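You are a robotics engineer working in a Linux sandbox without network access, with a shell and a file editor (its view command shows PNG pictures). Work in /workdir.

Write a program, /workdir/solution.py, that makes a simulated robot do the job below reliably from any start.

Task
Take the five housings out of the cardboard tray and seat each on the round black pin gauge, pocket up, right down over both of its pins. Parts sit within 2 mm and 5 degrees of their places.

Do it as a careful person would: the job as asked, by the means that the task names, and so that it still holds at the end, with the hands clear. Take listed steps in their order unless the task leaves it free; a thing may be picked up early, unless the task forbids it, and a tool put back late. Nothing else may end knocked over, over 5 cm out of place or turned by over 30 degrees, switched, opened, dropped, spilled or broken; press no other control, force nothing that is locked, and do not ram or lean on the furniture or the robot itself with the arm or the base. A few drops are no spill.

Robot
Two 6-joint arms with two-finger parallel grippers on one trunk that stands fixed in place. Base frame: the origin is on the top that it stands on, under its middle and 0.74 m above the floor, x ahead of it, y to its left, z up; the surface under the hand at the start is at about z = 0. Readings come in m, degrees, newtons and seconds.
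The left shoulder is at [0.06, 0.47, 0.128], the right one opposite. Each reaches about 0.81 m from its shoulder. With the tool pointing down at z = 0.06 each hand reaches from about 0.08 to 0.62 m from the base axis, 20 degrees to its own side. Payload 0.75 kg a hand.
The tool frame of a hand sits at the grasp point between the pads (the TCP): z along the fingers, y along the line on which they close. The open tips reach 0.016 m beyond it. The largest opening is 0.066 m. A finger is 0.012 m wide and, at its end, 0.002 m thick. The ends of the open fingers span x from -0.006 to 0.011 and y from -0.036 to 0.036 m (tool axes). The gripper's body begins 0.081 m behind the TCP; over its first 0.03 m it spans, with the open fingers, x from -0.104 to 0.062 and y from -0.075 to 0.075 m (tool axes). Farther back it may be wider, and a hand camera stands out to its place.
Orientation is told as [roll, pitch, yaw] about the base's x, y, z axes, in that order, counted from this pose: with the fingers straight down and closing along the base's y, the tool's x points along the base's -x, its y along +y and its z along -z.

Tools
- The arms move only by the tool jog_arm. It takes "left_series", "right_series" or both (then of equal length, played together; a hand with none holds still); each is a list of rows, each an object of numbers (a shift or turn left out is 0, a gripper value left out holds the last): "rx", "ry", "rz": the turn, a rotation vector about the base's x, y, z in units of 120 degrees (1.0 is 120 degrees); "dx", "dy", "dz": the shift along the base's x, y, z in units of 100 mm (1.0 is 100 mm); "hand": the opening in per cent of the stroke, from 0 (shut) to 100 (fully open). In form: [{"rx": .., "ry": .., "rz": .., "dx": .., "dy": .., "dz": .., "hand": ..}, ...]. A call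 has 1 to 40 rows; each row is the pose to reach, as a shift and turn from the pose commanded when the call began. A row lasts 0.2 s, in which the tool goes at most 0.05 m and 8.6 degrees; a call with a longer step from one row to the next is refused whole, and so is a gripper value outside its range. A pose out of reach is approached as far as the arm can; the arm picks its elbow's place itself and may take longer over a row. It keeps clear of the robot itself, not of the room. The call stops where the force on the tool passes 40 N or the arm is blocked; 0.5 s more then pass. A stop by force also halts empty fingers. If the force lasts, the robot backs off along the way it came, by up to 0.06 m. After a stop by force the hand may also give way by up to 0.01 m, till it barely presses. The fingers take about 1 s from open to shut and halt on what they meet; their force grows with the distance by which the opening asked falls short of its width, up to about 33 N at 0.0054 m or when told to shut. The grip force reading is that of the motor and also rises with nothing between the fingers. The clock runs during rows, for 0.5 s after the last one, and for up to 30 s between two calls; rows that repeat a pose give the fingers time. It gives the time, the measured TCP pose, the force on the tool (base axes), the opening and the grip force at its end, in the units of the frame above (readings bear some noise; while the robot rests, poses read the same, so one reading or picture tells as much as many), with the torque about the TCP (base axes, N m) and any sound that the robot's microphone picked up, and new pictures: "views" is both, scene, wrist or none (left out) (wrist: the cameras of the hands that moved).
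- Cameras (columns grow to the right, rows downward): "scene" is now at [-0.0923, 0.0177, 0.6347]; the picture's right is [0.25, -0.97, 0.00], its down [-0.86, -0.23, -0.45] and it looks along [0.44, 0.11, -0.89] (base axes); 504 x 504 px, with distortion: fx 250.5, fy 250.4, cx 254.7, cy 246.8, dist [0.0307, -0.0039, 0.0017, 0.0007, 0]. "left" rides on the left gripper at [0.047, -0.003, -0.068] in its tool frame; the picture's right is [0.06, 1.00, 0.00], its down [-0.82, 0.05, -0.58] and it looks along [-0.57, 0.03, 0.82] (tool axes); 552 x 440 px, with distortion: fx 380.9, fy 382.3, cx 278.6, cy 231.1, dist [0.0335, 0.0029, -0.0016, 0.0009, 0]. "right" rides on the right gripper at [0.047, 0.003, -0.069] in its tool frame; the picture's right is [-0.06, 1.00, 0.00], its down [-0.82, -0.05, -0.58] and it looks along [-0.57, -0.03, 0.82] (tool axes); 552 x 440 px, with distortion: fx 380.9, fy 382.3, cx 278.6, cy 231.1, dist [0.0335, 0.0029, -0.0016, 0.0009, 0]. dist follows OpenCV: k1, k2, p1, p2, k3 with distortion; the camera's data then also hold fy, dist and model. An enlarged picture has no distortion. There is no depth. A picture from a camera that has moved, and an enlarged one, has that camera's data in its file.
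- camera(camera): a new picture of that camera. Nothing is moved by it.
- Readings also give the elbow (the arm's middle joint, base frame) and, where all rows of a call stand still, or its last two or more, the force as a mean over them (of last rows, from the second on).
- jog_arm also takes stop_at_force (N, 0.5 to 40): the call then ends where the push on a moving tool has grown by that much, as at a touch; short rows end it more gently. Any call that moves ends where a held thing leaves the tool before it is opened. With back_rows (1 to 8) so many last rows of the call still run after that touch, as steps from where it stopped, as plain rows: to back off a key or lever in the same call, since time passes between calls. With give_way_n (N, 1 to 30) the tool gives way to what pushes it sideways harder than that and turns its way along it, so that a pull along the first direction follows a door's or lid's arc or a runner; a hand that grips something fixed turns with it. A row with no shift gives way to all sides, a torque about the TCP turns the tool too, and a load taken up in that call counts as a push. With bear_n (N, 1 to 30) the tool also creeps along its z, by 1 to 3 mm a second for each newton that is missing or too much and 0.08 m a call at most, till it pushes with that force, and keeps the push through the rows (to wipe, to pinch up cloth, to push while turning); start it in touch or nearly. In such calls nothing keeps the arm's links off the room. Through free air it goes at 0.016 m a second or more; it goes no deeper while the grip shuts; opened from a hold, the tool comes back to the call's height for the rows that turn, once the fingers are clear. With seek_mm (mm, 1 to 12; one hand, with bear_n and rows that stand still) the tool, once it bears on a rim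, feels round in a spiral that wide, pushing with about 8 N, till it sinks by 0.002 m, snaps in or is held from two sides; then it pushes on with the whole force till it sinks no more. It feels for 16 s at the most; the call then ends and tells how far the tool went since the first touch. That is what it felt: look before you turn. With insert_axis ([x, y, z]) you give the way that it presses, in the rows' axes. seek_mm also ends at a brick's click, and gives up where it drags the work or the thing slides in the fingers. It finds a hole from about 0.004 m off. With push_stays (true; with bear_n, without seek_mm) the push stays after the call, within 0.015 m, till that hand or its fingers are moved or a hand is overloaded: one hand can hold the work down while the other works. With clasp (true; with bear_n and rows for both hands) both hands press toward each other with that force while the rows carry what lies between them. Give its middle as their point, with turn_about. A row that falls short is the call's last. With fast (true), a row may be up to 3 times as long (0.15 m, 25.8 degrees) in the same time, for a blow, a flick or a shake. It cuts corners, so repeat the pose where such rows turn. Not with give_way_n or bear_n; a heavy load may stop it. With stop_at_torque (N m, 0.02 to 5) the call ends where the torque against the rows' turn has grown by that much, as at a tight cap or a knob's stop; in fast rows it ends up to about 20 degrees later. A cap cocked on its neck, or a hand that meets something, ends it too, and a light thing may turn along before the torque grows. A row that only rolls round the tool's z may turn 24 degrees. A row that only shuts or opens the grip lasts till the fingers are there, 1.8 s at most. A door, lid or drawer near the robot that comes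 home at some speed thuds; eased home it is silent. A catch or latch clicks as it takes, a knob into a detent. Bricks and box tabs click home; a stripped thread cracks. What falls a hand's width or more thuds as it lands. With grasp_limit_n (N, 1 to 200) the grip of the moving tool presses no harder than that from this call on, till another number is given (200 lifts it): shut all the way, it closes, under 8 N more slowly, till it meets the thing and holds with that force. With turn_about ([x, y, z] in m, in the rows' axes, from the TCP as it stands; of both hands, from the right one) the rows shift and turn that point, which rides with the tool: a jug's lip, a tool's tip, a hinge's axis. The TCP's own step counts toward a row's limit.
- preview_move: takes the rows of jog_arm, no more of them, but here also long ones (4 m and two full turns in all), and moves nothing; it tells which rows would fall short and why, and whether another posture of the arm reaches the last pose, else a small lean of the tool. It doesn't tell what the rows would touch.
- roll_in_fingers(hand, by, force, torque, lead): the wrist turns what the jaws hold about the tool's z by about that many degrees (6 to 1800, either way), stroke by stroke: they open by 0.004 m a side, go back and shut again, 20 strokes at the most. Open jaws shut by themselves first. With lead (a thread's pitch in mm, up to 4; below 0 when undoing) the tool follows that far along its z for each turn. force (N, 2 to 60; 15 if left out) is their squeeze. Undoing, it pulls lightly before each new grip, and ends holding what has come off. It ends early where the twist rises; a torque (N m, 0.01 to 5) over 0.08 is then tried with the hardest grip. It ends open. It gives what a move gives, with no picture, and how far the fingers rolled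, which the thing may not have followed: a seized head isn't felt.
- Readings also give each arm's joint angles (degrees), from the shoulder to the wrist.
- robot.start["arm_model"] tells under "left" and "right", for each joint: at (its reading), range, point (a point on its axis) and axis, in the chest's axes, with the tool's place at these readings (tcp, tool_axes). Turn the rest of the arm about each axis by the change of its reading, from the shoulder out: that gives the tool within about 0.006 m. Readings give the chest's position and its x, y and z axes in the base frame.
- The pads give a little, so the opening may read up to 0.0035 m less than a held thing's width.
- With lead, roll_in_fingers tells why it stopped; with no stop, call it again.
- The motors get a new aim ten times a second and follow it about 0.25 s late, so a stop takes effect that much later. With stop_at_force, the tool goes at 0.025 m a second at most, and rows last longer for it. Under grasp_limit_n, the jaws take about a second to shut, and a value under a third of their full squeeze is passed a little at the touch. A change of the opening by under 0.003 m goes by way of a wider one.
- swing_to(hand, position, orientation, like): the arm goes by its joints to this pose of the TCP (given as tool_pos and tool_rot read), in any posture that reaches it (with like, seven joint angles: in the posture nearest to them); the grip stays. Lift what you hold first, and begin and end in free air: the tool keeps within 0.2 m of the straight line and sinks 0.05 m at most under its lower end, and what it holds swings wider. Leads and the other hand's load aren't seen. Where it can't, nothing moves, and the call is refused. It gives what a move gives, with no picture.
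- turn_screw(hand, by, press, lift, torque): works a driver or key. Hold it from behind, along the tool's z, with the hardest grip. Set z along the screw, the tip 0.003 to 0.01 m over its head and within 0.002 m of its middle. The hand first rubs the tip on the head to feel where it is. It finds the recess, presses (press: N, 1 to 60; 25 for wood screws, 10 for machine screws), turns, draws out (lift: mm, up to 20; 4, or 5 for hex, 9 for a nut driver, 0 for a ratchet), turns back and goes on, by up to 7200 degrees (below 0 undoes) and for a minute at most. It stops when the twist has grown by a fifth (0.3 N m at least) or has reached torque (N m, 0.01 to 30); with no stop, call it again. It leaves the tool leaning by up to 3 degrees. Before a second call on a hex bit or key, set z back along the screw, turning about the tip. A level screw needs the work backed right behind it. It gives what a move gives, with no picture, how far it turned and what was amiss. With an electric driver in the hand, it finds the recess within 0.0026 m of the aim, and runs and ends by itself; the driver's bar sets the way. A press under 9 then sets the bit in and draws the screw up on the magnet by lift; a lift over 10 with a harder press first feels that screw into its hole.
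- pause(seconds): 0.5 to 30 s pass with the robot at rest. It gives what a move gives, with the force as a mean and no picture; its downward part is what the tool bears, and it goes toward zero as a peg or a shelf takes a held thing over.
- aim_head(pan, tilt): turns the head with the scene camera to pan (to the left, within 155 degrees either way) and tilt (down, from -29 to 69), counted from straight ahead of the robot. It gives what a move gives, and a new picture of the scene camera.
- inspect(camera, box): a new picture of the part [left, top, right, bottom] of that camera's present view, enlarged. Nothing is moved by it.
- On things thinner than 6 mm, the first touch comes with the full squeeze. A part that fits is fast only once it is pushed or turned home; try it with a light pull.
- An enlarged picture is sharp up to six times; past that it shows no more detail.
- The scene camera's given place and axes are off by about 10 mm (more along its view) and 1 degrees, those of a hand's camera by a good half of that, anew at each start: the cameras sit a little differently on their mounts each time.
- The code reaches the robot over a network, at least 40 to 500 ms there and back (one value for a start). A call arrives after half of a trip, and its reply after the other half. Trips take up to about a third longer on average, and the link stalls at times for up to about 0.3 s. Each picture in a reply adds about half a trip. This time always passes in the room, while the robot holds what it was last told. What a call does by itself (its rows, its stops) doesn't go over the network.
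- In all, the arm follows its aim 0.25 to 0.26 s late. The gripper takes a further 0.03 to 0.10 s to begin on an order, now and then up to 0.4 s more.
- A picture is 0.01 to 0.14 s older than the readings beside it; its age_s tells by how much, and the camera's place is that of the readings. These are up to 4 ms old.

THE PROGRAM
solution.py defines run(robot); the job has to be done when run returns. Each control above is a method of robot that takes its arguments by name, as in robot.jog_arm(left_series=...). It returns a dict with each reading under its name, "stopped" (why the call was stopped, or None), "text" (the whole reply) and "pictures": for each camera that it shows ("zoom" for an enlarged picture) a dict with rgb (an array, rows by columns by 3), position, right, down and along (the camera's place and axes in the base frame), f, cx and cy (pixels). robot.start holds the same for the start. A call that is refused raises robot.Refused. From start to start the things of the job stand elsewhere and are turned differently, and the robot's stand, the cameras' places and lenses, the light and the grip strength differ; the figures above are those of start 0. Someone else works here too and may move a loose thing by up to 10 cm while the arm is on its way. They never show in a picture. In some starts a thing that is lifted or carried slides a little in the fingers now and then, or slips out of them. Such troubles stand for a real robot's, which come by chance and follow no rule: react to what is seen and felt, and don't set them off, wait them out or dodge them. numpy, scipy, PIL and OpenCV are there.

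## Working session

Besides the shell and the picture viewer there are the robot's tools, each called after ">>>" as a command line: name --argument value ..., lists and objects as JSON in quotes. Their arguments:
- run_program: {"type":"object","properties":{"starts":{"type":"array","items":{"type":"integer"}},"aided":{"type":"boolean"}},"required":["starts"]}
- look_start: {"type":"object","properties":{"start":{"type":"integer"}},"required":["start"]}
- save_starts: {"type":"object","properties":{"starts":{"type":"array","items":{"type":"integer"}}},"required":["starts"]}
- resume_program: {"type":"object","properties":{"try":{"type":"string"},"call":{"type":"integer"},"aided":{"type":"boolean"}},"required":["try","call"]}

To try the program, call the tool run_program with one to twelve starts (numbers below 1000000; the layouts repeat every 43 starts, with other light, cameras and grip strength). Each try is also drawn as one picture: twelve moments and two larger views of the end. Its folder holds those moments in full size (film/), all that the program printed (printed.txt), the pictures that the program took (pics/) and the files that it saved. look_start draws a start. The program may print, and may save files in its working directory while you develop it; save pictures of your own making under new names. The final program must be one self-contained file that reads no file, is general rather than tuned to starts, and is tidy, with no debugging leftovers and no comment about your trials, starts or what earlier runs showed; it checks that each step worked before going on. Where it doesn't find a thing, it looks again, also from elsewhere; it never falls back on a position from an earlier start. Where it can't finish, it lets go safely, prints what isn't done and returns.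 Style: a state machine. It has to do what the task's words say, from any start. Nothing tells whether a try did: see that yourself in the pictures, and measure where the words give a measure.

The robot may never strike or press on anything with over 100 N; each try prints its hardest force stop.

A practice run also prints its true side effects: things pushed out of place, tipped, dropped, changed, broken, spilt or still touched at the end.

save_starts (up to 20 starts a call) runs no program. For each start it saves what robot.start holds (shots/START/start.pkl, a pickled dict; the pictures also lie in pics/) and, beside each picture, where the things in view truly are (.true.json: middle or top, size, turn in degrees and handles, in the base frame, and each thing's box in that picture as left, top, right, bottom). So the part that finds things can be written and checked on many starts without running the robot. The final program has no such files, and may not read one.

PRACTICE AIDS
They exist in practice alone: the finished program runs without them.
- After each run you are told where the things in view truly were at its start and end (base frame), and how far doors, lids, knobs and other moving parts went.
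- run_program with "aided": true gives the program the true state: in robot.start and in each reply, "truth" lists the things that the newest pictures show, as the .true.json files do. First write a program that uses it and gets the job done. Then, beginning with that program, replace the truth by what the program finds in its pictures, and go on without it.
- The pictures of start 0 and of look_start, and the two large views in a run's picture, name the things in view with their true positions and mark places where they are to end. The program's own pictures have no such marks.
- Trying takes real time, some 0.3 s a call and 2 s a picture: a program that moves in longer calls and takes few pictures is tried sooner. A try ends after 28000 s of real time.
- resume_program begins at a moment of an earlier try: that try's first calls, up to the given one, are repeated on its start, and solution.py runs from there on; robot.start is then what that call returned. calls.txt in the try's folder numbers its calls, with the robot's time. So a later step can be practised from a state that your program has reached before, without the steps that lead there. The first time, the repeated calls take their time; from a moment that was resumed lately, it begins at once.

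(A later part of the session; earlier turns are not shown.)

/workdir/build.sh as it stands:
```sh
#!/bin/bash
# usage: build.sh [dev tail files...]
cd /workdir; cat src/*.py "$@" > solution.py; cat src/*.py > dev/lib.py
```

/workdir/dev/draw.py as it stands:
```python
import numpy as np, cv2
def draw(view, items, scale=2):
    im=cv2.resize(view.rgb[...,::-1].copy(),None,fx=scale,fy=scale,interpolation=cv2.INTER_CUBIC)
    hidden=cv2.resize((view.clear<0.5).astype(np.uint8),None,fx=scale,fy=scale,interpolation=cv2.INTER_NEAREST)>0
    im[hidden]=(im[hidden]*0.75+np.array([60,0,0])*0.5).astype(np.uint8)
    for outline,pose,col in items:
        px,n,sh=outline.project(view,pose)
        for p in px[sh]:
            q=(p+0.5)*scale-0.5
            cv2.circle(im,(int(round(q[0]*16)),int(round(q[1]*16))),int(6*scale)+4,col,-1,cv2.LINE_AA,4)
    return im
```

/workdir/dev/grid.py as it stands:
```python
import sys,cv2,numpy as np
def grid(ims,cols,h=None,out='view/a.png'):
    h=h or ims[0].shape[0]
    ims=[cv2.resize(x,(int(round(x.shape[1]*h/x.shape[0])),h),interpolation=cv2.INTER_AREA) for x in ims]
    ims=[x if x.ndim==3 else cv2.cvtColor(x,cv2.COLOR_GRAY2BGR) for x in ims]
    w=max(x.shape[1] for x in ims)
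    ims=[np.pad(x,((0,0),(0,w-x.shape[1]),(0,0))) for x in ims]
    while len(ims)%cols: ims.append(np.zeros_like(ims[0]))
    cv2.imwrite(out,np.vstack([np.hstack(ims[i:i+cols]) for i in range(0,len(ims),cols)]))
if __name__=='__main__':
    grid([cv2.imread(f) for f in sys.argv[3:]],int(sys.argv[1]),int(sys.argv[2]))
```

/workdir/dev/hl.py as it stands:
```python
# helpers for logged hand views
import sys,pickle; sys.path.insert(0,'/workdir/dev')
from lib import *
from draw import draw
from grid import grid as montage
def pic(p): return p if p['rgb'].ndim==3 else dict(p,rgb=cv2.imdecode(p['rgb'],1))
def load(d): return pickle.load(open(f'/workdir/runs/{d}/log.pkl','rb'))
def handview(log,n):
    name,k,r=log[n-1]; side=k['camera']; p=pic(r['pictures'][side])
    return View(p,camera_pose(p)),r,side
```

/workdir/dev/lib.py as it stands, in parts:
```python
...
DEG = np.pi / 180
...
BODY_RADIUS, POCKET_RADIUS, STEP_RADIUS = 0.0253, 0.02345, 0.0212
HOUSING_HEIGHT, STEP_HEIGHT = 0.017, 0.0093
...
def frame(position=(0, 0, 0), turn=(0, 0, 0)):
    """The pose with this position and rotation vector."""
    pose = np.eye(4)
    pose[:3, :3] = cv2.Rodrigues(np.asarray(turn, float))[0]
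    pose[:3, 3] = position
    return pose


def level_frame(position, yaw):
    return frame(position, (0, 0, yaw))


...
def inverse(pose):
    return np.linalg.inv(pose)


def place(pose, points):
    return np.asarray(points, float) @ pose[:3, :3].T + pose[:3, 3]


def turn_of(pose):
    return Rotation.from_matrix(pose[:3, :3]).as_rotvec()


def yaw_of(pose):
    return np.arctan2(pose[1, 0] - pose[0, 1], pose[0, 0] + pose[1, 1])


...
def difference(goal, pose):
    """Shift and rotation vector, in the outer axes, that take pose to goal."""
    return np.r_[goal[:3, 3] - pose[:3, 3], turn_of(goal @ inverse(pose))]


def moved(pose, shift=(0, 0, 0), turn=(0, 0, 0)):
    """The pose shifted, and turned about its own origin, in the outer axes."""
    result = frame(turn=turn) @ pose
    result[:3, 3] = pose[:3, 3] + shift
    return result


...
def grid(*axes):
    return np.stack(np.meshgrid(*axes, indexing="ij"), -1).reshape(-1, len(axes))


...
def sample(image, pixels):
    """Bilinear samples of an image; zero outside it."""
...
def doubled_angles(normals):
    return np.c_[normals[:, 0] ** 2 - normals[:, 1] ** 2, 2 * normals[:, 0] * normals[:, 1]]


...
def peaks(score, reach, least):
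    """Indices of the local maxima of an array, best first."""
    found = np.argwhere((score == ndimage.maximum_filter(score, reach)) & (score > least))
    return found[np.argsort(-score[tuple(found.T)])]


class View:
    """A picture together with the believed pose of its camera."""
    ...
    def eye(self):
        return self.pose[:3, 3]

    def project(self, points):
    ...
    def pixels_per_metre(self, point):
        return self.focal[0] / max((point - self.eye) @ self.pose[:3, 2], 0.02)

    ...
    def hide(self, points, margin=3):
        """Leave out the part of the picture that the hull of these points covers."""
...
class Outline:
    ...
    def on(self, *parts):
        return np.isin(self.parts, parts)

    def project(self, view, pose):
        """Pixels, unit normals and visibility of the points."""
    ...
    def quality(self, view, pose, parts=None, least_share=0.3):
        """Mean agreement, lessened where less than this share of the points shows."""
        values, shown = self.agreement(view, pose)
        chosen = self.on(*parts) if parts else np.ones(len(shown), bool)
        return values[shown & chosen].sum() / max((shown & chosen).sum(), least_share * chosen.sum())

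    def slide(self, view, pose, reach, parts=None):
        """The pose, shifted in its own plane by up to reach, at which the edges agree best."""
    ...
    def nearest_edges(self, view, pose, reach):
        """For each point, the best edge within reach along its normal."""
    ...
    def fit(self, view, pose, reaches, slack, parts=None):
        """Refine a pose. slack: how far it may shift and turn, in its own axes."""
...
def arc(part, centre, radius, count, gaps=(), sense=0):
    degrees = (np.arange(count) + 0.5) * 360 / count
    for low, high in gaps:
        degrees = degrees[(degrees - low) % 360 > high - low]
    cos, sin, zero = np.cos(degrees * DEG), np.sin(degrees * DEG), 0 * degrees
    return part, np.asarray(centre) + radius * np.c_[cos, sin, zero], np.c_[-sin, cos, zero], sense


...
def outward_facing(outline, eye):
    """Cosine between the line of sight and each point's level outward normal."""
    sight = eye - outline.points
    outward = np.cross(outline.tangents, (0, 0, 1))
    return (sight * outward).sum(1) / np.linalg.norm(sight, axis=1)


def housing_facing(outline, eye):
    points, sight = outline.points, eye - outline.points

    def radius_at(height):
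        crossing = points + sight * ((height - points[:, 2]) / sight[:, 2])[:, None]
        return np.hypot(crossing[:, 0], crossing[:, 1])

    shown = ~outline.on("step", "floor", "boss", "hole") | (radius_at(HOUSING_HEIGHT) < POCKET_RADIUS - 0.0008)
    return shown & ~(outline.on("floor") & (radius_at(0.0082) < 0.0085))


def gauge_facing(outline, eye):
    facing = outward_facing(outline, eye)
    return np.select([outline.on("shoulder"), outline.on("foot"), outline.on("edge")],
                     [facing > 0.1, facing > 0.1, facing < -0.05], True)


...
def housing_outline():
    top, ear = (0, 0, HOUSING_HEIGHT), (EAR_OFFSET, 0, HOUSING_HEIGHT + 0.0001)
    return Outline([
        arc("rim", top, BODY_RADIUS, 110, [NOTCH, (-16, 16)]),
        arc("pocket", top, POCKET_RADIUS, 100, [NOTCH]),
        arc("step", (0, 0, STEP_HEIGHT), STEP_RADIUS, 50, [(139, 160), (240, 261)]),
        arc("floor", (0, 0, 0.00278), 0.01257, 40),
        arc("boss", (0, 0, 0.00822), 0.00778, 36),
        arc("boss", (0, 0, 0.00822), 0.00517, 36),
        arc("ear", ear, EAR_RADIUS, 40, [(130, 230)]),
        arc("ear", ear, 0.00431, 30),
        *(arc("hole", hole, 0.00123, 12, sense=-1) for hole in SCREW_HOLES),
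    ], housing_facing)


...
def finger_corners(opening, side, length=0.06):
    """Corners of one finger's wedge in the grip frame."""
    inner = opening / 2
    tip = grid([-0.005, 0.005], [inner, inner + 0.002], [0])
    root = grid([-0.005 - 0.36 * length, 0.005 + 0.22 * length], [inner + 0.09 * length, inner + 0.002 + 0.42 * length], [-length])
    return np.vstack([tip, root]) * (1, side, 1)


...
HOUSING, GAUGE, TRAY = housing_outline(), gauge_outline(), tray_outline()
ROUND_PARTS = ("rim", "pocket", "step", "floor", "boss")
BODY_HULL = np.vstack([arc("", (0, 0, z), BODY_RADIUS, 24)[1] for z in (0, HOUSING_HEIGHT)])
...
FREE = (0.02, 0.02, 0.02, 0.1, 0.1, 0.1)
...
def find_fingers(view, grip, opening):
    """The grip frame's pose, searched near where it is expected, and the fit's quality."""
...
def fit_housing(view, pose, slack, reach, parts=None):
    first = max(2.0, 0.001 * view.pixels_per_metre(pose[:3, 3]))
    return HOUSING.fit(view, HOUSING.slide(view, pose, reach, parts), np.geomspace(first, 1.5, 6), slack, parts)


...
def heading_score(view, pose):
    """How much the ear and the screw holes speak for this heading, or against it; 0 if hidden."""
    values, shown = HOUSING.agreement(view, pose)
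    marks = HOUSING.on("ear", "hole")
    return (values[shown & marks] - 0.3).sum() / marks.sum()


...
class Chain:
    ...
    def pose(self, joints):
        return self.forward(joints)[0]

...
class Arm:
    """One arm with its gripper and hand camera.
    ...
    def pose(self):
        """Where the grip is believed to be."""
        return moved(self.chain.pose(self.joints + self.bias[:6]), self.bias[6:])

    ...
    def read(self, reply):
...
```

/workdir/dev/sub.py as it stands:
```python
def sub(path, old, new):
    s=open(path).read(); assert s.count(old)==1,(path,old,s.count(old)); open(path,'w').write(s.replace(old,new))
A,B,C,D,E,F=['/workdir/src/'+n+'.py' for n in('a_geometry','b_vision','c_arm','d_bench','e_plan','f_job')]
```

View /workdir/view/a.png

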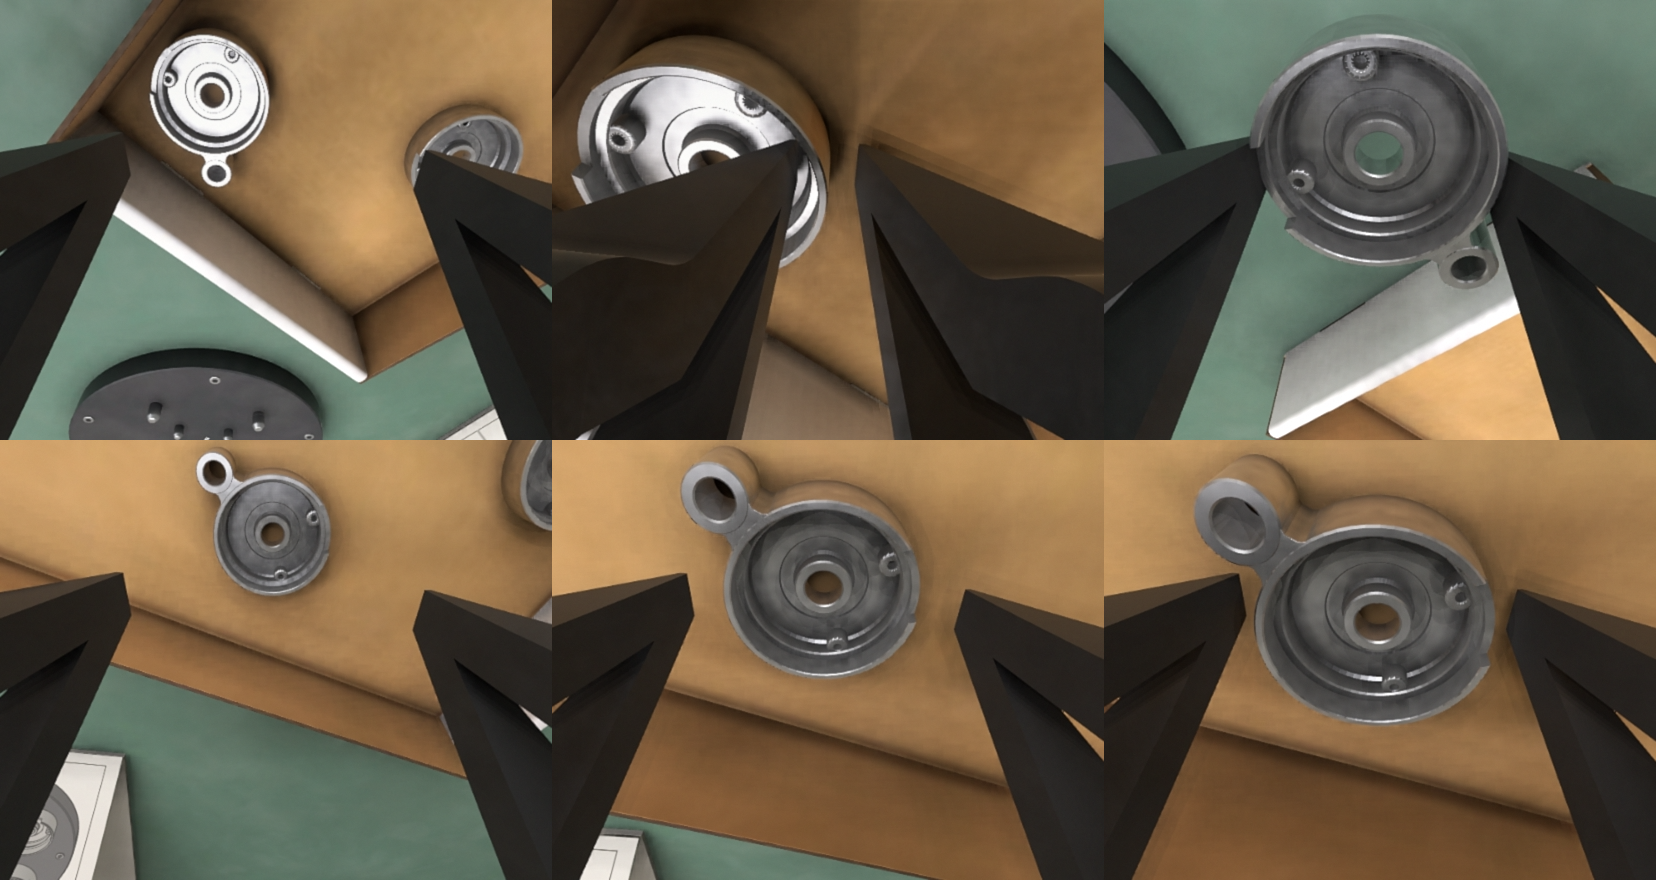

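```bash
cd /workdir && cat > dev/e1.py <<'EOF'
from sub import *
sub(B,'''    return shown & ~(outline.on("floor") & (radius_at(0.0082) < 0.0085))
''','''    shown &= ~outline.on("foot") | (outward_facing(outline, eye) > 0.12)
    return shown & ~(outline.on("floor") & (radius_at(0.0082) < 0.0085))
''')
sub(B,'''        arc("step", (0, 0, STEP_HEIGHT)''','''        arc("foot", (0, 0, 0.0003), BODY_RADIUS, 70, [(-35, 35)]),
        arc("step", (0, 0, STEP_HEIGHT)''')
sub(B,'''    return np.select([outline.on("shoulder"), outline.on("foot"), outline.on("edge")],
                     [facing > 0.1, facing > 0.1, facing < -0.05], True)
''','''    return np.select([outline.on("foot"), outline.on("edge")], [facing > 0.1, facing < -0.05], True)
''')
sub(B,'''ROUND_PARTS = ("rim", "pocket", "step", "floor", "boss")''','''ROUND_PARTS = ("rim", "pocket", "foot", "step", "floor", "boss")''')
EOF
python3 dev/e1.py && ./build.sh dev/tail_dev.py && cat > dev/v2.py <<'EOF'
# collect hand views of run 014 with an extensive multi-start fit as reference
from hl import *
import time
from multiprocessing import Pool
start,log=load('014_start0')
def sharp(view,pose):
    px,n,sh=HOUSING.project(view,pose)
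    e,n,w=HOUSING.nearest_edges(view,pose,1.5)
    g=((e-px)*n).sum(1)
    a=(sample(view.field,px)*doubled_angles(n)).sum(1)
    return (w*np.exp(-(g/0.8)**2)*np.clip(a,0,1))[sh].sum()/max(sh.sum(),1)
lens={}
def prep(n):
    v,r,side=handview(log,n)
    last=[x for _,_,x in log[:n] if side+'_gripper_width' in x][-1]
    return v,r,side,last
def grip_in_cam(side):
    n=[i+1 for i,(nm,k,r) in enumerate(log) if nm=='camera' and k['camera']==side][0]
    v,r,side,last=prep(n)
    class R: pass
    R.start=start; a=Arm(R,side)
    g,q=find_fingers(View(pic(r['pictures'][side]),a.lens),np.eye(4),last[side+'_gripper_width'])
    return inverse(g)@a.lens
for s in ('left','right'): lens[s]=grip_in_cam(s)
def work(n):
    v,r,side,last=prep(n); grip=v.pose@inverse(lens[side]); w=last[side+'_gripper_width']
    for s in (-1,1): v.hide(place(grip,finger_corners(w,s)))
    T=[x for x in r['truth'] if 'hous' in x['name']]
    x=min(T,key=lambda x:np.linalg.norm(np.array(x['centre'])-grip[:3,3]))
    p=level_frame(x['centre'],x['yaw']*DEG)@frame((-0.0078,0,-0.0085))
    rng=np.random.default_rng(0); out=[]
    for i in range(120):
        s=moved(p,rng.normal(0,[.004,.004,.006]),rng.normal(0,5*DEG,3))
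        f=fit_housing(v,s,FREE,0.02); f=fit_housing(v,f,FREE,0.002)
        out.append((sharp(v,f),HOUSING.quality(v,f),f))
    out.sort(key=lambda o:-o[0])
    b=out[0]; others=[o for o in out if np.abs(difference(o[2],b[2])[3:]).max()>2*DEG]
    print(n,side,f'sharp {b[0]:.2f} q {b[1]:.2f} hits {120-len(others)} | next', ' '.join(f'{o[0]:.2f}/{o[1]:.2f}/{np.abs(difference(o[2],b[2])[3:]).max()/DEG:.0f}' for o in others[:3]), (difference(b[2],p)*[1e3,1e3,1e3,57,57,57]).round(1),flush=True)
    return n,v,b[2],grip,w
if __name__=='__main__':
    cv2.setNumThreads(1)
    N=[18,23,27,30,34,36,38,55,60,64,67,71,73,75,89,92,100,105,109,113,117,119,121,138,143,151,157,178,185,190,197,203,205,222,227,235,261,268,273,277,281]
    t=time.time()
    with Pool(2) as P: res=P.map(work,N,1)
    print(time.time()-t)
    pickle.dump(res,open('dev/ref14.pkl','wb'))
EOF
python3 dev/v2.py
```

```text
18 left sharp 0.62 q 0.84 hits 25 | next 0.62/0.83/2 0.62/0.83/2 0.62/0.83/2 [-12.   -3.4   5.1  -3.1   2.4   2.8]
23 left sharp 0.57 q 0.83 hits 18 | next 0.56/0.83/2 0.56/0.83/2 0.56/0.83/2 [-10.2  -1.8   6.   -1.3   3.    2.5]
27 left sharp 0.54 q 0.86 hits 12 | next 0.50/0.80/10 0.50/0.80/5 0.50/0.80/5 [-8.7 -0.7  5.6 -1.5  2.6  2.6]
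30 left sharp 0.51 q 0.88 hits 2 | next 0.48/0.75/13 0.46/0.73/4 0.46/0.71/13 [-7.3  0.5  5.2 -2.1  1.3  3.6]
34 left sharp 0.49 q 0.85 hits 5 | next 0.47/0.87/2 0.46/0.86/2 0.46/0.77/3 [-7.5  1.1  5.2 -0.7  1.1  3.7]
36 left sharp 0.49 q 0.84 hits 10 | next 0.47/0.74/5 0.46/0.71/13 0.46/0.78/2 [-8.7  0.8  7.1 -2.4  1.6  1.9]
55 right sharp 0.75 q 0.90 hits 22 | next 0.62/0.77/5 0.62/0.77/5 0.62/0.77/5 [11.9  9.3 -4.6  0.1 -1.2 -0.7]
38 left sharp 0.35 q 0.63 hits 2 | next 0.35/0.61/4 0.33/0.61/4 0.32/0.61/15 [ -8.2  -8.2   3.7 -10.3   3.    2.6]
60 right sharp 0.76 q 0.90 hits 19 | next 0.65/0.78/5 0.65/0.78/5 0.65/0.78/5 [10.5  9.4 -5.4  0.2 -1.3 -0.3]
64 right sharp 0.74 q 0.90 hits 17 | next 0.62/0.76/5 0.62/0.76/5 0.62/0.76/5 [ 9.3  9.8 -5.4 -0.2 -1.5 -0.4]
67 right sharp 0.69 q 0.89 hits 17 | next 0.57/0.75/5 0.57/0.75/5 0.57/0.75/5 [ 8.6 10.1 -5.5  0.3 -1.6 -0.1]
71 right sharp 0.69 q 0.88 hits 16 | next 0.56/0.73/5 0.56/0.73/5 0.56/0.74/5 [ 8.5  9.8 -5.3  0.  -1.5 -0.1]
73 right sharp 0.58 q 0.82 hits 13 | next 0.47/0.69/5 0.47/0.68/4 0.47/0.69/5 [ 8.7 10.  -4.9 -0.4 -1.5 -0.1]
75 right sharp 0.73 q 0.91 hits 17 | next 0.61/0.79/2 0.61/0.76/5 0.61/0.76/5 [ 5.3 10.9 -6.  -0.6 -2.   0.2]
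92 right sharp 0.74 q 0.90 hits 19 | next 0.63/0.77/5 0.62/0.77/5 0.62/0.77/5 [ 5.7 10.7 -6.  -0.4 -1.2 -0.1]
89 right sharp 0.66 q 0.87 hits 16 | next 0.54/0.74/5 0.54/0.73/5 0.54/0.73/5 [ 4.4 11.3 -6.3 -0.4 -1.4  0. ]
100 left sharp 0.63 q 0.89 hits 19 | next 0.61/0.88/2 0.61/0.88/3 0.59/0.86/3 [-12.6  -3.6   5.7  -0.7   1.4   2.6]
105 left sharp 0.65 q 0.90 hits 23 | next 0.63/0.89/2 0.60/0.87/3 0.55/0.76/5 [-11.6  -2.9   5.5  -0.6   1.    2.7]
109 left sharp 0.60 q 0.88 hits 16 | next 0.52/0.76/5 0.52/0.76/5 0.50/0.75/5 [-10.6  -2.1   4.7  -1.9   1.    2.6]
113 left sharp 0.60 q 0.87 hits 13 | next 0.52/0.76/5 0.51/0.75/5 0.50/0.74/6 [-9.6 -1.   4.6 -1.9  0.8  2.8]
117 left sharp 0.61 q 0.87 hits 11 | next 0.51/0.72/5 0.51/0.75/5 0.50/0.71/5 [-9.3 -1.1  4.9 -1.9  1.   2.7]
119 left sharp 0.62 q 0.87 hits 11 | next 0.53/0.74/5 0.53/0.75/5 0.53/0.74/5 [-10.1  -0.7   5.8  -0.9   1.2   3. ]
121 left sharp 0.61 q 0.84 hits 16 | next 0.49/0.70/5 0.48/0.67/5 0.48/0.67/5 [ -7.  -10.1   5.1  -0.5   1.7   2.6]
138 right sharp 0.73 q 0.88 hits 31 | next 0.68/0.88/2 0.67/0.88/2 0.63/0.85/4 [ 1.  10.8 -4.8 -0.2 -0.7 -0.2]
143 right sharp 0.75 q 0.90 hits 20 | next 0.63/0.77/5 0.63/0.77/5 0.63/0.77/5 [-0.3 11.1 -5.6  0.1 -1.5 -0.2]
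151 right sharp 0.71 q 0.87 hits 16 | next 0.59/0.76/5 0.59/0.76/5 0.59/0.76/5 [-2.5 11.6 -5.6  0.3 -1.3  0. ]
157 right sharp 0.63 q 0.81 hits 18 | next 0.51/0.69/5 0.51/0.69/5 0.51/0.69/5 [-2.4 11.7 -5.8 -0.4 -1.2 -0.3]
178 right sharp 0.63 q 0.91 hits 24 | next 0.50/0.76/5 0.50/0.76/5 0.48/0.68/10 [-6.4  6.1 -6.7 -0.2 -1.3  0.1]
185 left sharp 0.65 q 0.86 hits 19 | next 0.60/0.85/2 0.55/0.83/3 0.54/0.73/5 [-11.5 -11.1   5.5  -2.2   1.4   2.5]
190 left sharp 0.64 q 0.89 hits 9 | next 0.63/0.88/2 0.63/0.88/2 0.63/0.88/2 [ -9.7 -10.1   5.8  -2.6   0.5   2.6]
197 left sharp 0.61 q 0.87 hits 11 | next 0.52/0.73/5 0.52/0.73/5 0.49/0.68/10 [-8.6 -6.9  4.7 -1.9  0.1  3.3]
203 left sharp 0.66 q 0.87 hits 14 | next 0.58/0.77/5 0.54/0.68/10 0.53/0.69/8 [-8.9 -7.3  5.7 -2.6 -0.4  2.8]
222 right sharp 0.74 q 0.87 hits 27 | next 0.68/0.86/2 0.66/0.85/3 0.61/0.77/5 [ 1.2 11.2 -4.9  0.2 -0.7 -0.5]
205 left sharp 0.56 q 0.81 hits 12 | next 0.47/0.69/4 0.47/0.66/5 0.47/0.66/5 [-10.3  -8.8   6.2  -2.4   4.4   2.2]
227 right sharp 0.74 q 0.89 hits 22 | next 0.67/0.87/2 0.61/0.77/5 0.61/0.77/5 [-0.2 11.6 -5.6  0.2 -0.8 -0.4]
235 right sharp 0.72 q 0.89 hits 17 | next 0.61/0.78/5 0.61/0.78/5 0.61/0.78/5 [-2.1 12.1 -5.8  0.3 -1.4 -0.3]
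261 right sharp 0.67 q 0.89 hits 14 | next 0.55/0.86/2 0.55/0.76/5 0.55/0.76/5 [13.3  0.5 -5.7 -0.8 -1.3 -0. ]
268 left sharp 0.67 q 0.90 hits 17 | next 0.58/0.79/5 0.58/0.79/5 0.57/0.79/5 [-8.1 -8.7  5.1 -1.4  1.4  2.3]
273 left sharp 0.71 q 0.91 hits 22 | next 0.61/0.77/19 0.61/0.77/9 0.61/0.77/9 [-8.2 -7.2  4.1 -2.   0.3  2.6]
277 left sharp 0.66 q 0.90 hits 15 | next 0.57/0.77/5 0.57/0.77/5 0.56/0.78/4 [-7.3 -5.   4.2 -2.   0.1  2.8]
281 left sharp 0.60 q 0.88 hits 9 | next 0.51/0.76/5 0.50/0.75/5 0.49/0.75/5 [-7.2 -3.8  4.3 -2.3  0.1  2.6]
515.2911694049835
```

```bash
cd /workdir
cat > dev/v3.py <<'EOF'
from hl import *
import time
from multiprocessing import Pool
R=pickle.load(open('dev/ref14.pkl','rb'))
def sway(view,pose,depth,tilt,keep):
    pixels,normals,shown=HOUSING.project(view,pose)
    chosen=shown&HOUSING.on(*ROUND_PARTS); chosen[::2]=False
    centre=place(pose,(0,0,0.013)); sight=centre-view.eye; dist=np.linalg.norm(sight)
    radius=BODY_RADIUS*view.pixels_per_metre(centre)
    def span(r,step): 
        n=int(np.ceil(r/step)); return np.linspace(-r,r,2*n+1)
    tilts=span(tilt,4.0/radius); depths=span(depth/dist,1.8/radius)
    G=grid(tilts,tilts,depths)
    turns=Rotation.from_rotvec(G[:,:2]@pose[:3,:2].T).as_matrix()
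    local=place(pose,HOUSING.points[chosen])-centre
    pts=local@turns.transpose(0,2,1)+(centre+G[:,2:]*sight)[:,None]
    px=view.project(pts).astype(np.float32)
    st=span(0.05*radius,1.5); S=grid(st,st).astype(np.float32)
    f=sample(view.field,px[:,None]+S[:,None])
    sc=(f.reshape(len(G),len(S),-1)@doubled_angles(normals[chosen]).ravel().astype(np.float32))/max(chosen.sum(),1)
    best=sc.argmax(1); top=sc.max(1)
    top=top-0.02*((G[:,:2]**2).sum(1)/max(tilt,1e-9)**2+(G[:,2]*dist/max(depth,1e-9))**2)
    out=[]
    for i,j,k in peaks(top.reshape(len(tilts),len(tilts),len(depths)),3,-1)[:keep]:
        n=(i*len(tilts)+j)*len(depths)+k
        T=np.eye(4); T[:3,:3]=turns[n]
        sh=view.pose[:3,:2]@S[best[n]]/view.pixels_per_metre(centre)
        out.append(frame(centre+G[n,2]*sight+sh)@T@frame(-centre)@pose)
    return out
def measure(view,pose,shift,depth,tilt,turn,keep=3):
    p0=pose
    pose=HOUSING.slide(view,pose,shift,ROUND_PARTS)
    res=[]
    for o in sway(view,pose,depth,tilt,keep):
        o=max((o@level_frame((0,0,0),y) for y in np.arange(-turn,turn+1e-6,1.5*DEG)),key=lambda p:heading_score(view,p))
        f=HOUSING.fit(view,o,(2.5,2,1.5,1.5),(0.02,0.02,depth,tilt,tilt,0.1))
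        d=difference(f,p0)
        res.append((HOUSING.quality(view,f)-0.02*(np.sum(d[3:5]**2)/tilt**2),f))
    return max(res,key=lambda r:r[0])[1]
def work(item):
    n,v,ref,grip,w=item
    rng=np.random.default_rng(n); E=[]; t=time.process_time()
    for i in range(12):
        s=moved(ref,rng.uniform(-1,1,3)*[.003,.003,.005],rng.uniform(-1,1,3)*6*DEG)
        f=measure(v,s,0.008,0.007,7*DEG,9*DEG,int(sys.argv[1]))
        d=difference(f,ref); E.append((np.linalg.norm(d[:3])*1e3,np.linalg.norm(d[3:])/DEG))
    E=np.array(E)
    return n,E,(time.process_time()-t)/12
if __name__=='__main__':
    cv2.setNumThreads(1)
    with Pool(2) as P: res=P.map(work,R,1)
    for n,E,t in res: print(n,f't{t:.2f}','bad',(E[:,1]>2.5).sum(),'med',np.median(E,0).round(1),'max',E.max(0).round(1),end=' | ' if n%2 else '\n')
    print('\ntotal bad',sum((E[:,1]>2.5).sum() for _,E,_ in res),len(res)*12)
EOF
OMP_NUM_THREADS=1 OPENBLAS_NUM_THREADS=1 python3 dev/v3.py 3
```

```text
multiprocessing.pool.RemoteTraceback: 
"""
Traceback (most recent call last):
  File "/workdir/dev/v3.py", line 45, in work
    f=measure(v,s,0.008,0.007,7*DEG,9*DEG,int(sys.argv[1]))
  File "/workdir/dev/v3.py", line 34, in measure
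    for o in sway(view,pose,depth,tilt,keep):
             ~~~~^^^^^^^^^^^^^^^^^^^^^^^^^^^
  File "/workdir/dev/v3.py", line 19, in sway
    f=sample(view.field,px[:,None]+S[:,None])
  File "/workdir/dev/lib.py", line 122, in sample
    values = cv2.remap(image, padded, None, cv2.INTER_LINEAR, borderMode=cv2.BORDER_CONSTANT)
cv2.error: OpenCV(4.12.0) /io/opencv/modules/imgproc/src/imgwarp.cpp:1713: error: (-215:Assertion failed) dst.cols < SHRT_MAX && dst.rows < SHRT_MAX && src.cols < SHRT_MAX && src.rows < SHRT_MAX in function 'remap'

"""

The above exception was the direct cause of the following exception:

Traceback (most recent call last):
  File "/workdir/dev/v3.py", line 51, in <module>
    with Pool(2) as P: res=P.map(work,R,1)
                           ~~~~~^^^^^^^^^^
cv2.error: OpenCV(4.12.0) /io/opencv/modules/imgproc/src/imgwarp.cpp:1713: error: (-215:Assertion failed) dst.cols < SHRT_MAX && dst.rows < SHRT_MAX && src.cols < SHRT_MAX && src.rows < SHRT_MAX in function 'remap'
```

```bash
cd /workdir && cat > dev/v3.py <<'EOF'
from hl import *
import time
from multiprocessing import Pool
R=pickle.load(open('dev/ref14.pkl','rb'))
P_=dict(keep=3,M=200,rho=0.001,pen=0.01,iters=10,parts=1)
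for a in sys.argv[1:]:
    k,v=a.split('='); P_[k]=float(v) if '.' in v else int(v)
def swarm(self,view,pose,slack,parts,keep):
    pixels,normals,shown=self.project(view,pose)
    chosen=shown&self.on(*parts) if parts else shown
    pixels,normals=pixels[chosen],normals[chosen]
    slopes=np.stack([((view.project(place(pose@frame(n[:3],n[3:]),self.points[chosen]))-pixels)*normals).sum(1) for n in np.eye(6)*1e-5],1)*1e5
    spread=P_['rho']*view.pixels_per_metre(pose[:3,3])
    half=int(5*spread)+4
    offsets=np.arange(-half-1,half+1.1,0.5)
    at=pixels[:,None]+normals[:,None]*offsets[:,None]
    profile=sample(view.smooth,at)
    strength=np.linalg.norm(profile[:,:-2]-profile[:,2:],axis=2)/(profile.mean((1,2))[:,None]+20)
    peak=(strength[:,1:-1]>strength[:,:-2])&(strength[:,1:-1]>=strength[:,2:])
    along=(sample(view.field,at[:,2:-2])*doubled_angles(normals)[:,None]).sum(2)
    edges=peak*np.clip((strength[:,1:-1]-0.02)/0.06,0,1)*np.clip(along,0,1)*sample(view.clear,at[:,2:-2])
    stiff=np.diag(1/np.asarray(slack,float)**2); N=max(len(pixels),1)
    normal=slopes.T@slopes
    C=np.linalg.inv(stiff+normal/(N*spread**2))
    ch=np.random.default_rng(0).standard_normal((P_['M'],6))@np.linalg.cholesky(C).T; ch[0]=0
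    solver=np.linalg.inv(normal+stiff*10)
    rows=np.arange(len(pixels))
    def look(table): return table[rows,np.clip(np.round(2*(ch@slopes.T+half)).astype(int),0,table.shape[1]-1)]
    for width in (0.35*spread+0.8,0.9):
        hills=ndimage.gaussian_filter1d(edges,2*width,axis=1)*2*width*2.5
        pull=np.gradient(hills,0.5,axis=1)*width**2
        for _ in range(P_['iters']):
            ch=ch+(2*look(pull)@slopes-10*ch@stiff)@solver
    score=look(hills).mean(1)-P_['pen']*((ch@stiff)*ch).sum(1)
    out=[]
    for k in np.argsort(-score):
        if all(np.sqrt(np.mean((slopes@(ch[k]-o))**2))>0.7 for o in out): out.append(ch[k])
        if len(out)>=keep: break
    return [pose@frame(c[:3],c[3:]) for c in out]
def face(view,o,turn): return max((o@level_frame((0,0,0),y) for y in np.arange(-turn,turn+1e-6,1.5*DEG)),key=lambda p:heading_score(view,p))
def measure(view,pose,shift,depth,tilt,turn):
    p0=pose; slack=(0.01,0.01,depth,tilt,tilt,0.05)
    pose=HOUSING.slide(view,pose,shift,ROUND_PARTS)
    if not P_['parts']: pose=face(view,pose,turn)
    res=[]
    for o in swarm(HOUSING,view,pose,slack,ROUND_PARTS if P_['parts'] else None,P_['keep']):
        o=face(view,o,turn)
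        f=HOUSING.fit(view,o,(2.5,2,1.5,1.5),slack)
        d=difference(f,p0)
        res.append((HOUSING.quality(view,f)-P_['pen']*(np.sum(d[3:5]**2)/tilt**2),f))
    return max(res,key=lambda r:r[0])[1]
def work(item):
    n,v,ref,grip,w=item
    rng=np.random.default_rng(n); E=[]; t=time.process_time()
    for i in range(10):
        s=moved(ref,rng.uniform(-1,1,3)*[.003,.003,.005],rng.uniform(-1,1,3)*6*DEG)
        f=measure(v,s,0.008,0.005,5*DEG,9*DEG)
        d=difference(f,ref); E.append((np.linalg.norm(d[:3])*1e3,np.linalg.norm(d[3:])/DEG))
    E=np.array(E)
    return n,E,(time.process_time()-t)/10
if __name__=='__main__':
    cv2.setNumThreads(1)
    with Pool(2) as P: res=P.map(work,R,1)
    print(sys.argv[1:],'t',round(np.mean([t for _,_,t in res]),3),'bad',{n:int((E[:,1]>2.5).sum()) for n,E,_ in res if (E[:,1]>2.5).any()},'total',sum((E[:,1]>2.5).sum() for _,E,_ in res),'/',len(res)*10,'median',np.median(np.vstack([E for _,E,_ in res]),0).round(2))
EOF
export OMP_NUM_THREADS=1 OPENBLAS_NUM_THREADS=1; python3 dev/v3.py; python3 dev/v3.py parts=0; python3 dev/v3.py rho=0.0015 M=400; python3 dev/v3.py rho=0.0007;  python3 dev/v3.py keep=1
```

```text
[] t 0.321 bad {18: 7, 23: 7, 34: 2, 38: 10, 75: 1, 190: 2, 205: 1} total 30 / 410 median [0.02 0.07]
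['parts=0'] t 0.381 bad {18: 3, 23: 8, 34: 3, 38: 10, 75: 1, 190: 2} total 27 / 410 median [0.02 0.06]
['rho=0.0015', 'M=400'] t 0.384 bad {18: 7, 23: 7, 34: 3, 38: 10, 190: 2} total 29 / 410 median [0.02 0.07]
['rho=0.0007'] t 0.312 bad {18: 7, 23: 7, 34: 3, 38: 10, 75: 1, 113: 1, 117: 1, 151: 1, 190: 5, 205: 3, 261: 1} total 40 / 410 median [0.02 0.08]
['keep=1'] t 0.169 bad {18: 1, 23: 2, 34: 2, 38: 10, 75: 1, 190: 6, 205: 1} total 23 / 410 median [0.02 0.05]
```

```bash
cd /workdir && cat > dev/v4.py <<'EOF'
import sys; sys.argv=sys.argv[:1]+['keep=3']
from v3 import *
ims=[]
for n in (18,23,190,38):
    _,v,ref,grip,w=[r for r in R if r[0]==n][0]
    rng=np.random.default_rng(n); worst=(0,ref)
    for i in range(6):
        s=moved(ref,rng.uniform(-1,1,3)*[.003,.003,.005],rng.uniform(-1,1,3)*6*DEG)
        f=measure(v,s,0.008,0.005,5*DEG,9*DEG); e=np.linalg.norm(difference(f,ref)[3:])
        if e>worst[0]: worst=(e,f)
    print(n,(difference(worst[1],ref)*[1e3,1e3,1e3,57,57,57]).round(1),turn_of(level_frame((0,0,0),-yaw_of(ref))@ref)/DEG)
    c=v.project(place(ref,(0.005,0,0.012))); r=0.04*v.pixels_per_metre(ref[:3,3]); sc=int(np.ceil(250/r))
    for p in (ref,worst[1]):
        im=draw(v,[(HOUSING,p,(0,0,255))],sc); im=np.pad(im,((600,600),(600,600),(0,0)))
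        x,y=(c*sc+600).astype(int); h=int(r*sc); ims.append(im[y-h:y+h,x-h:x+h])
montage(ims,4,480)
EOF
python3 dev/v4.py
```

```text
18 [ 0.4  0.4  2.3 -5.7 -2.9  0.6] [-3.73506130e+00 -1.40243921e+00  2.17285681e-15]
23 [ 0.9  0.5  1.  -0.2 -4.   1. ] [-3.22298067e+00  4.25098211e-01  4.88526916e-15]
190 [ 0.1 -0.1 -0.1 -0.5 -0.4 -0.2] [-1.03686249e+00  2.39781389e+00  4.18835310e-15]
38 [-1.9  2.1  2.7  2.5  3.   3.4] [-9.46402666e+00  5.17009171e+00 -1.74967833e-16]
```

View /workdir/view/a.png

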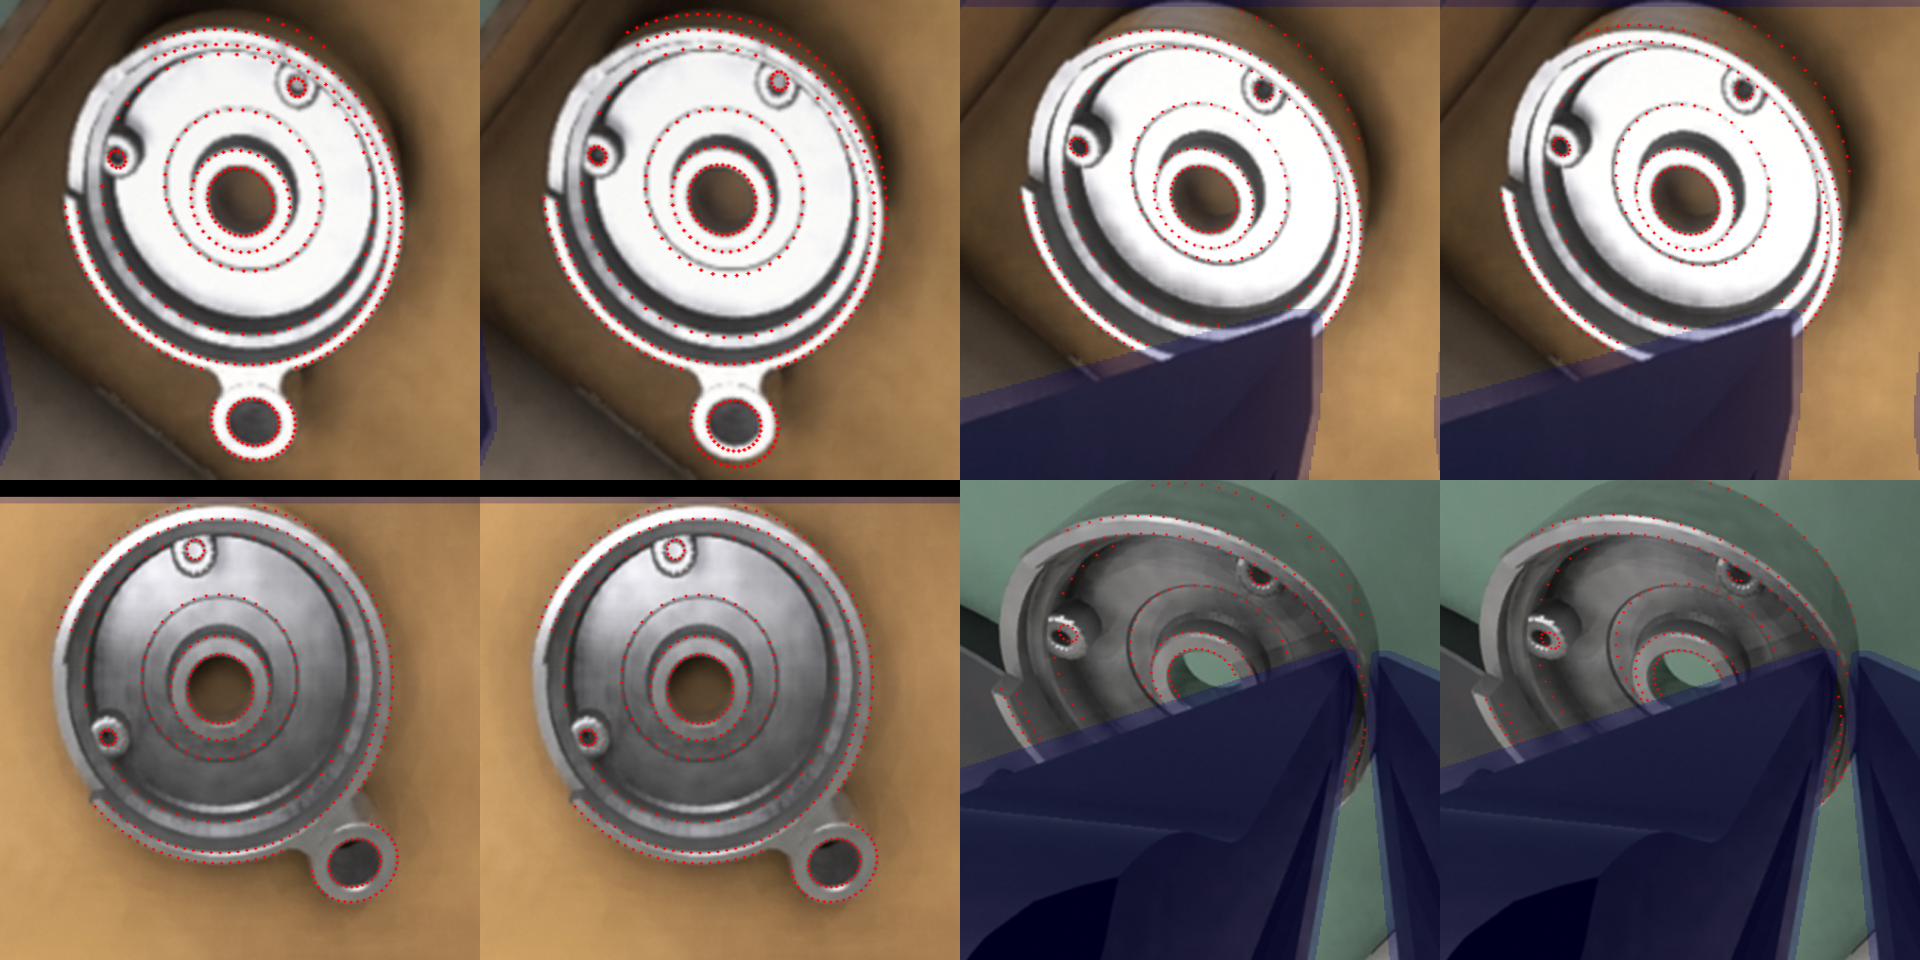

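```bash
cd /workdir && python3 - <<'EOF'
import re
s=open('dev/v3.py').read()
s=s.replace("P_=dict(keep=3,","P_=dict(sense=1,sat=0.06,keep=1,")
s=s.replace("    along=(sample","    peak&=(profile[:,1:-3]-profile[:,3:-1]).sum(2)*self.sense[chosen][:,None]>=0\n    along=(sample")
s=s.replace("-0.02)/0.06,0,1)*np.clip(along","-0.02)/P_['sat'],0,1)*np.clip(along")
s=s.replace("def swarm(","if P_['sense']: HOUSING.sense[HOUSING.on('pocket')]=-1\ndef swarm(")
open('dev/v3.py','w').write(s)
EOF
export OMP_NUM_THREADS=1 OPENBLAS_NUM_THREADS=1; python3 dev/v3.py; python3 dev/v3.py parts=0; python3 dev/v3.py parts=0 sat=0.15; python3 dev/v3.py parts=0 sat=0.15 rho=0.0014 M=300;  python3 dev/v3.py parts=0 sat=0.15 pen=0.003;python3 dev/v3.py parts=0 sat=0.15 pen=0.003 sense=0
```

```text
[] t 0.077 bad {18: 2, 23: 1, 34: 2, 36: 1, 38: 10, 190: 1, 205: 1} total 18 / 410 median [0.02 0.06]
['parts=0'] t 0.094 bad {18: 3, 23: 3, 27: 1, 34: 4, 36: 1, 38: 10, 190: 1} total 23 / 410 median [0.02 0.07]
['parts=0', 'sat=0.15'] t 0.092 bad {18: 5, 23: 3, 27: 1, 34: 4, 36: 9, 38: 10, 205: 1} total 33 / 410 median [0.02 0.07]
['parts=0', 'sat=0.15', 'rho=0.0014', 'M=300'] t 0.104 bad {18: 5, 23: 2, 27: 1, 34: 5, 36: 9, 38: 10} total 32 / 410 median [0.02 0.07]
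['parts=0', 'sat=0.15', 'pen=0.003'] t 0.095 bad {18: 5, 23: 3, 27: 1, 34: 3, 36: 9, 38: 10, 75: 1, 190: 1, 205: 1} total 34 / 410 median [0.02 0.07]
['parts=0', 'sat=0.15', 'pen=0.003', 'sense=0'] t 0.094 bad {18: 1, 23: 1, 27: 1, 30: 1, 34: 3, 36: 1, 38: 10, 75: 1, 190: 6, 205: 2} total 27 / 410 median [0.02 0.05]
```

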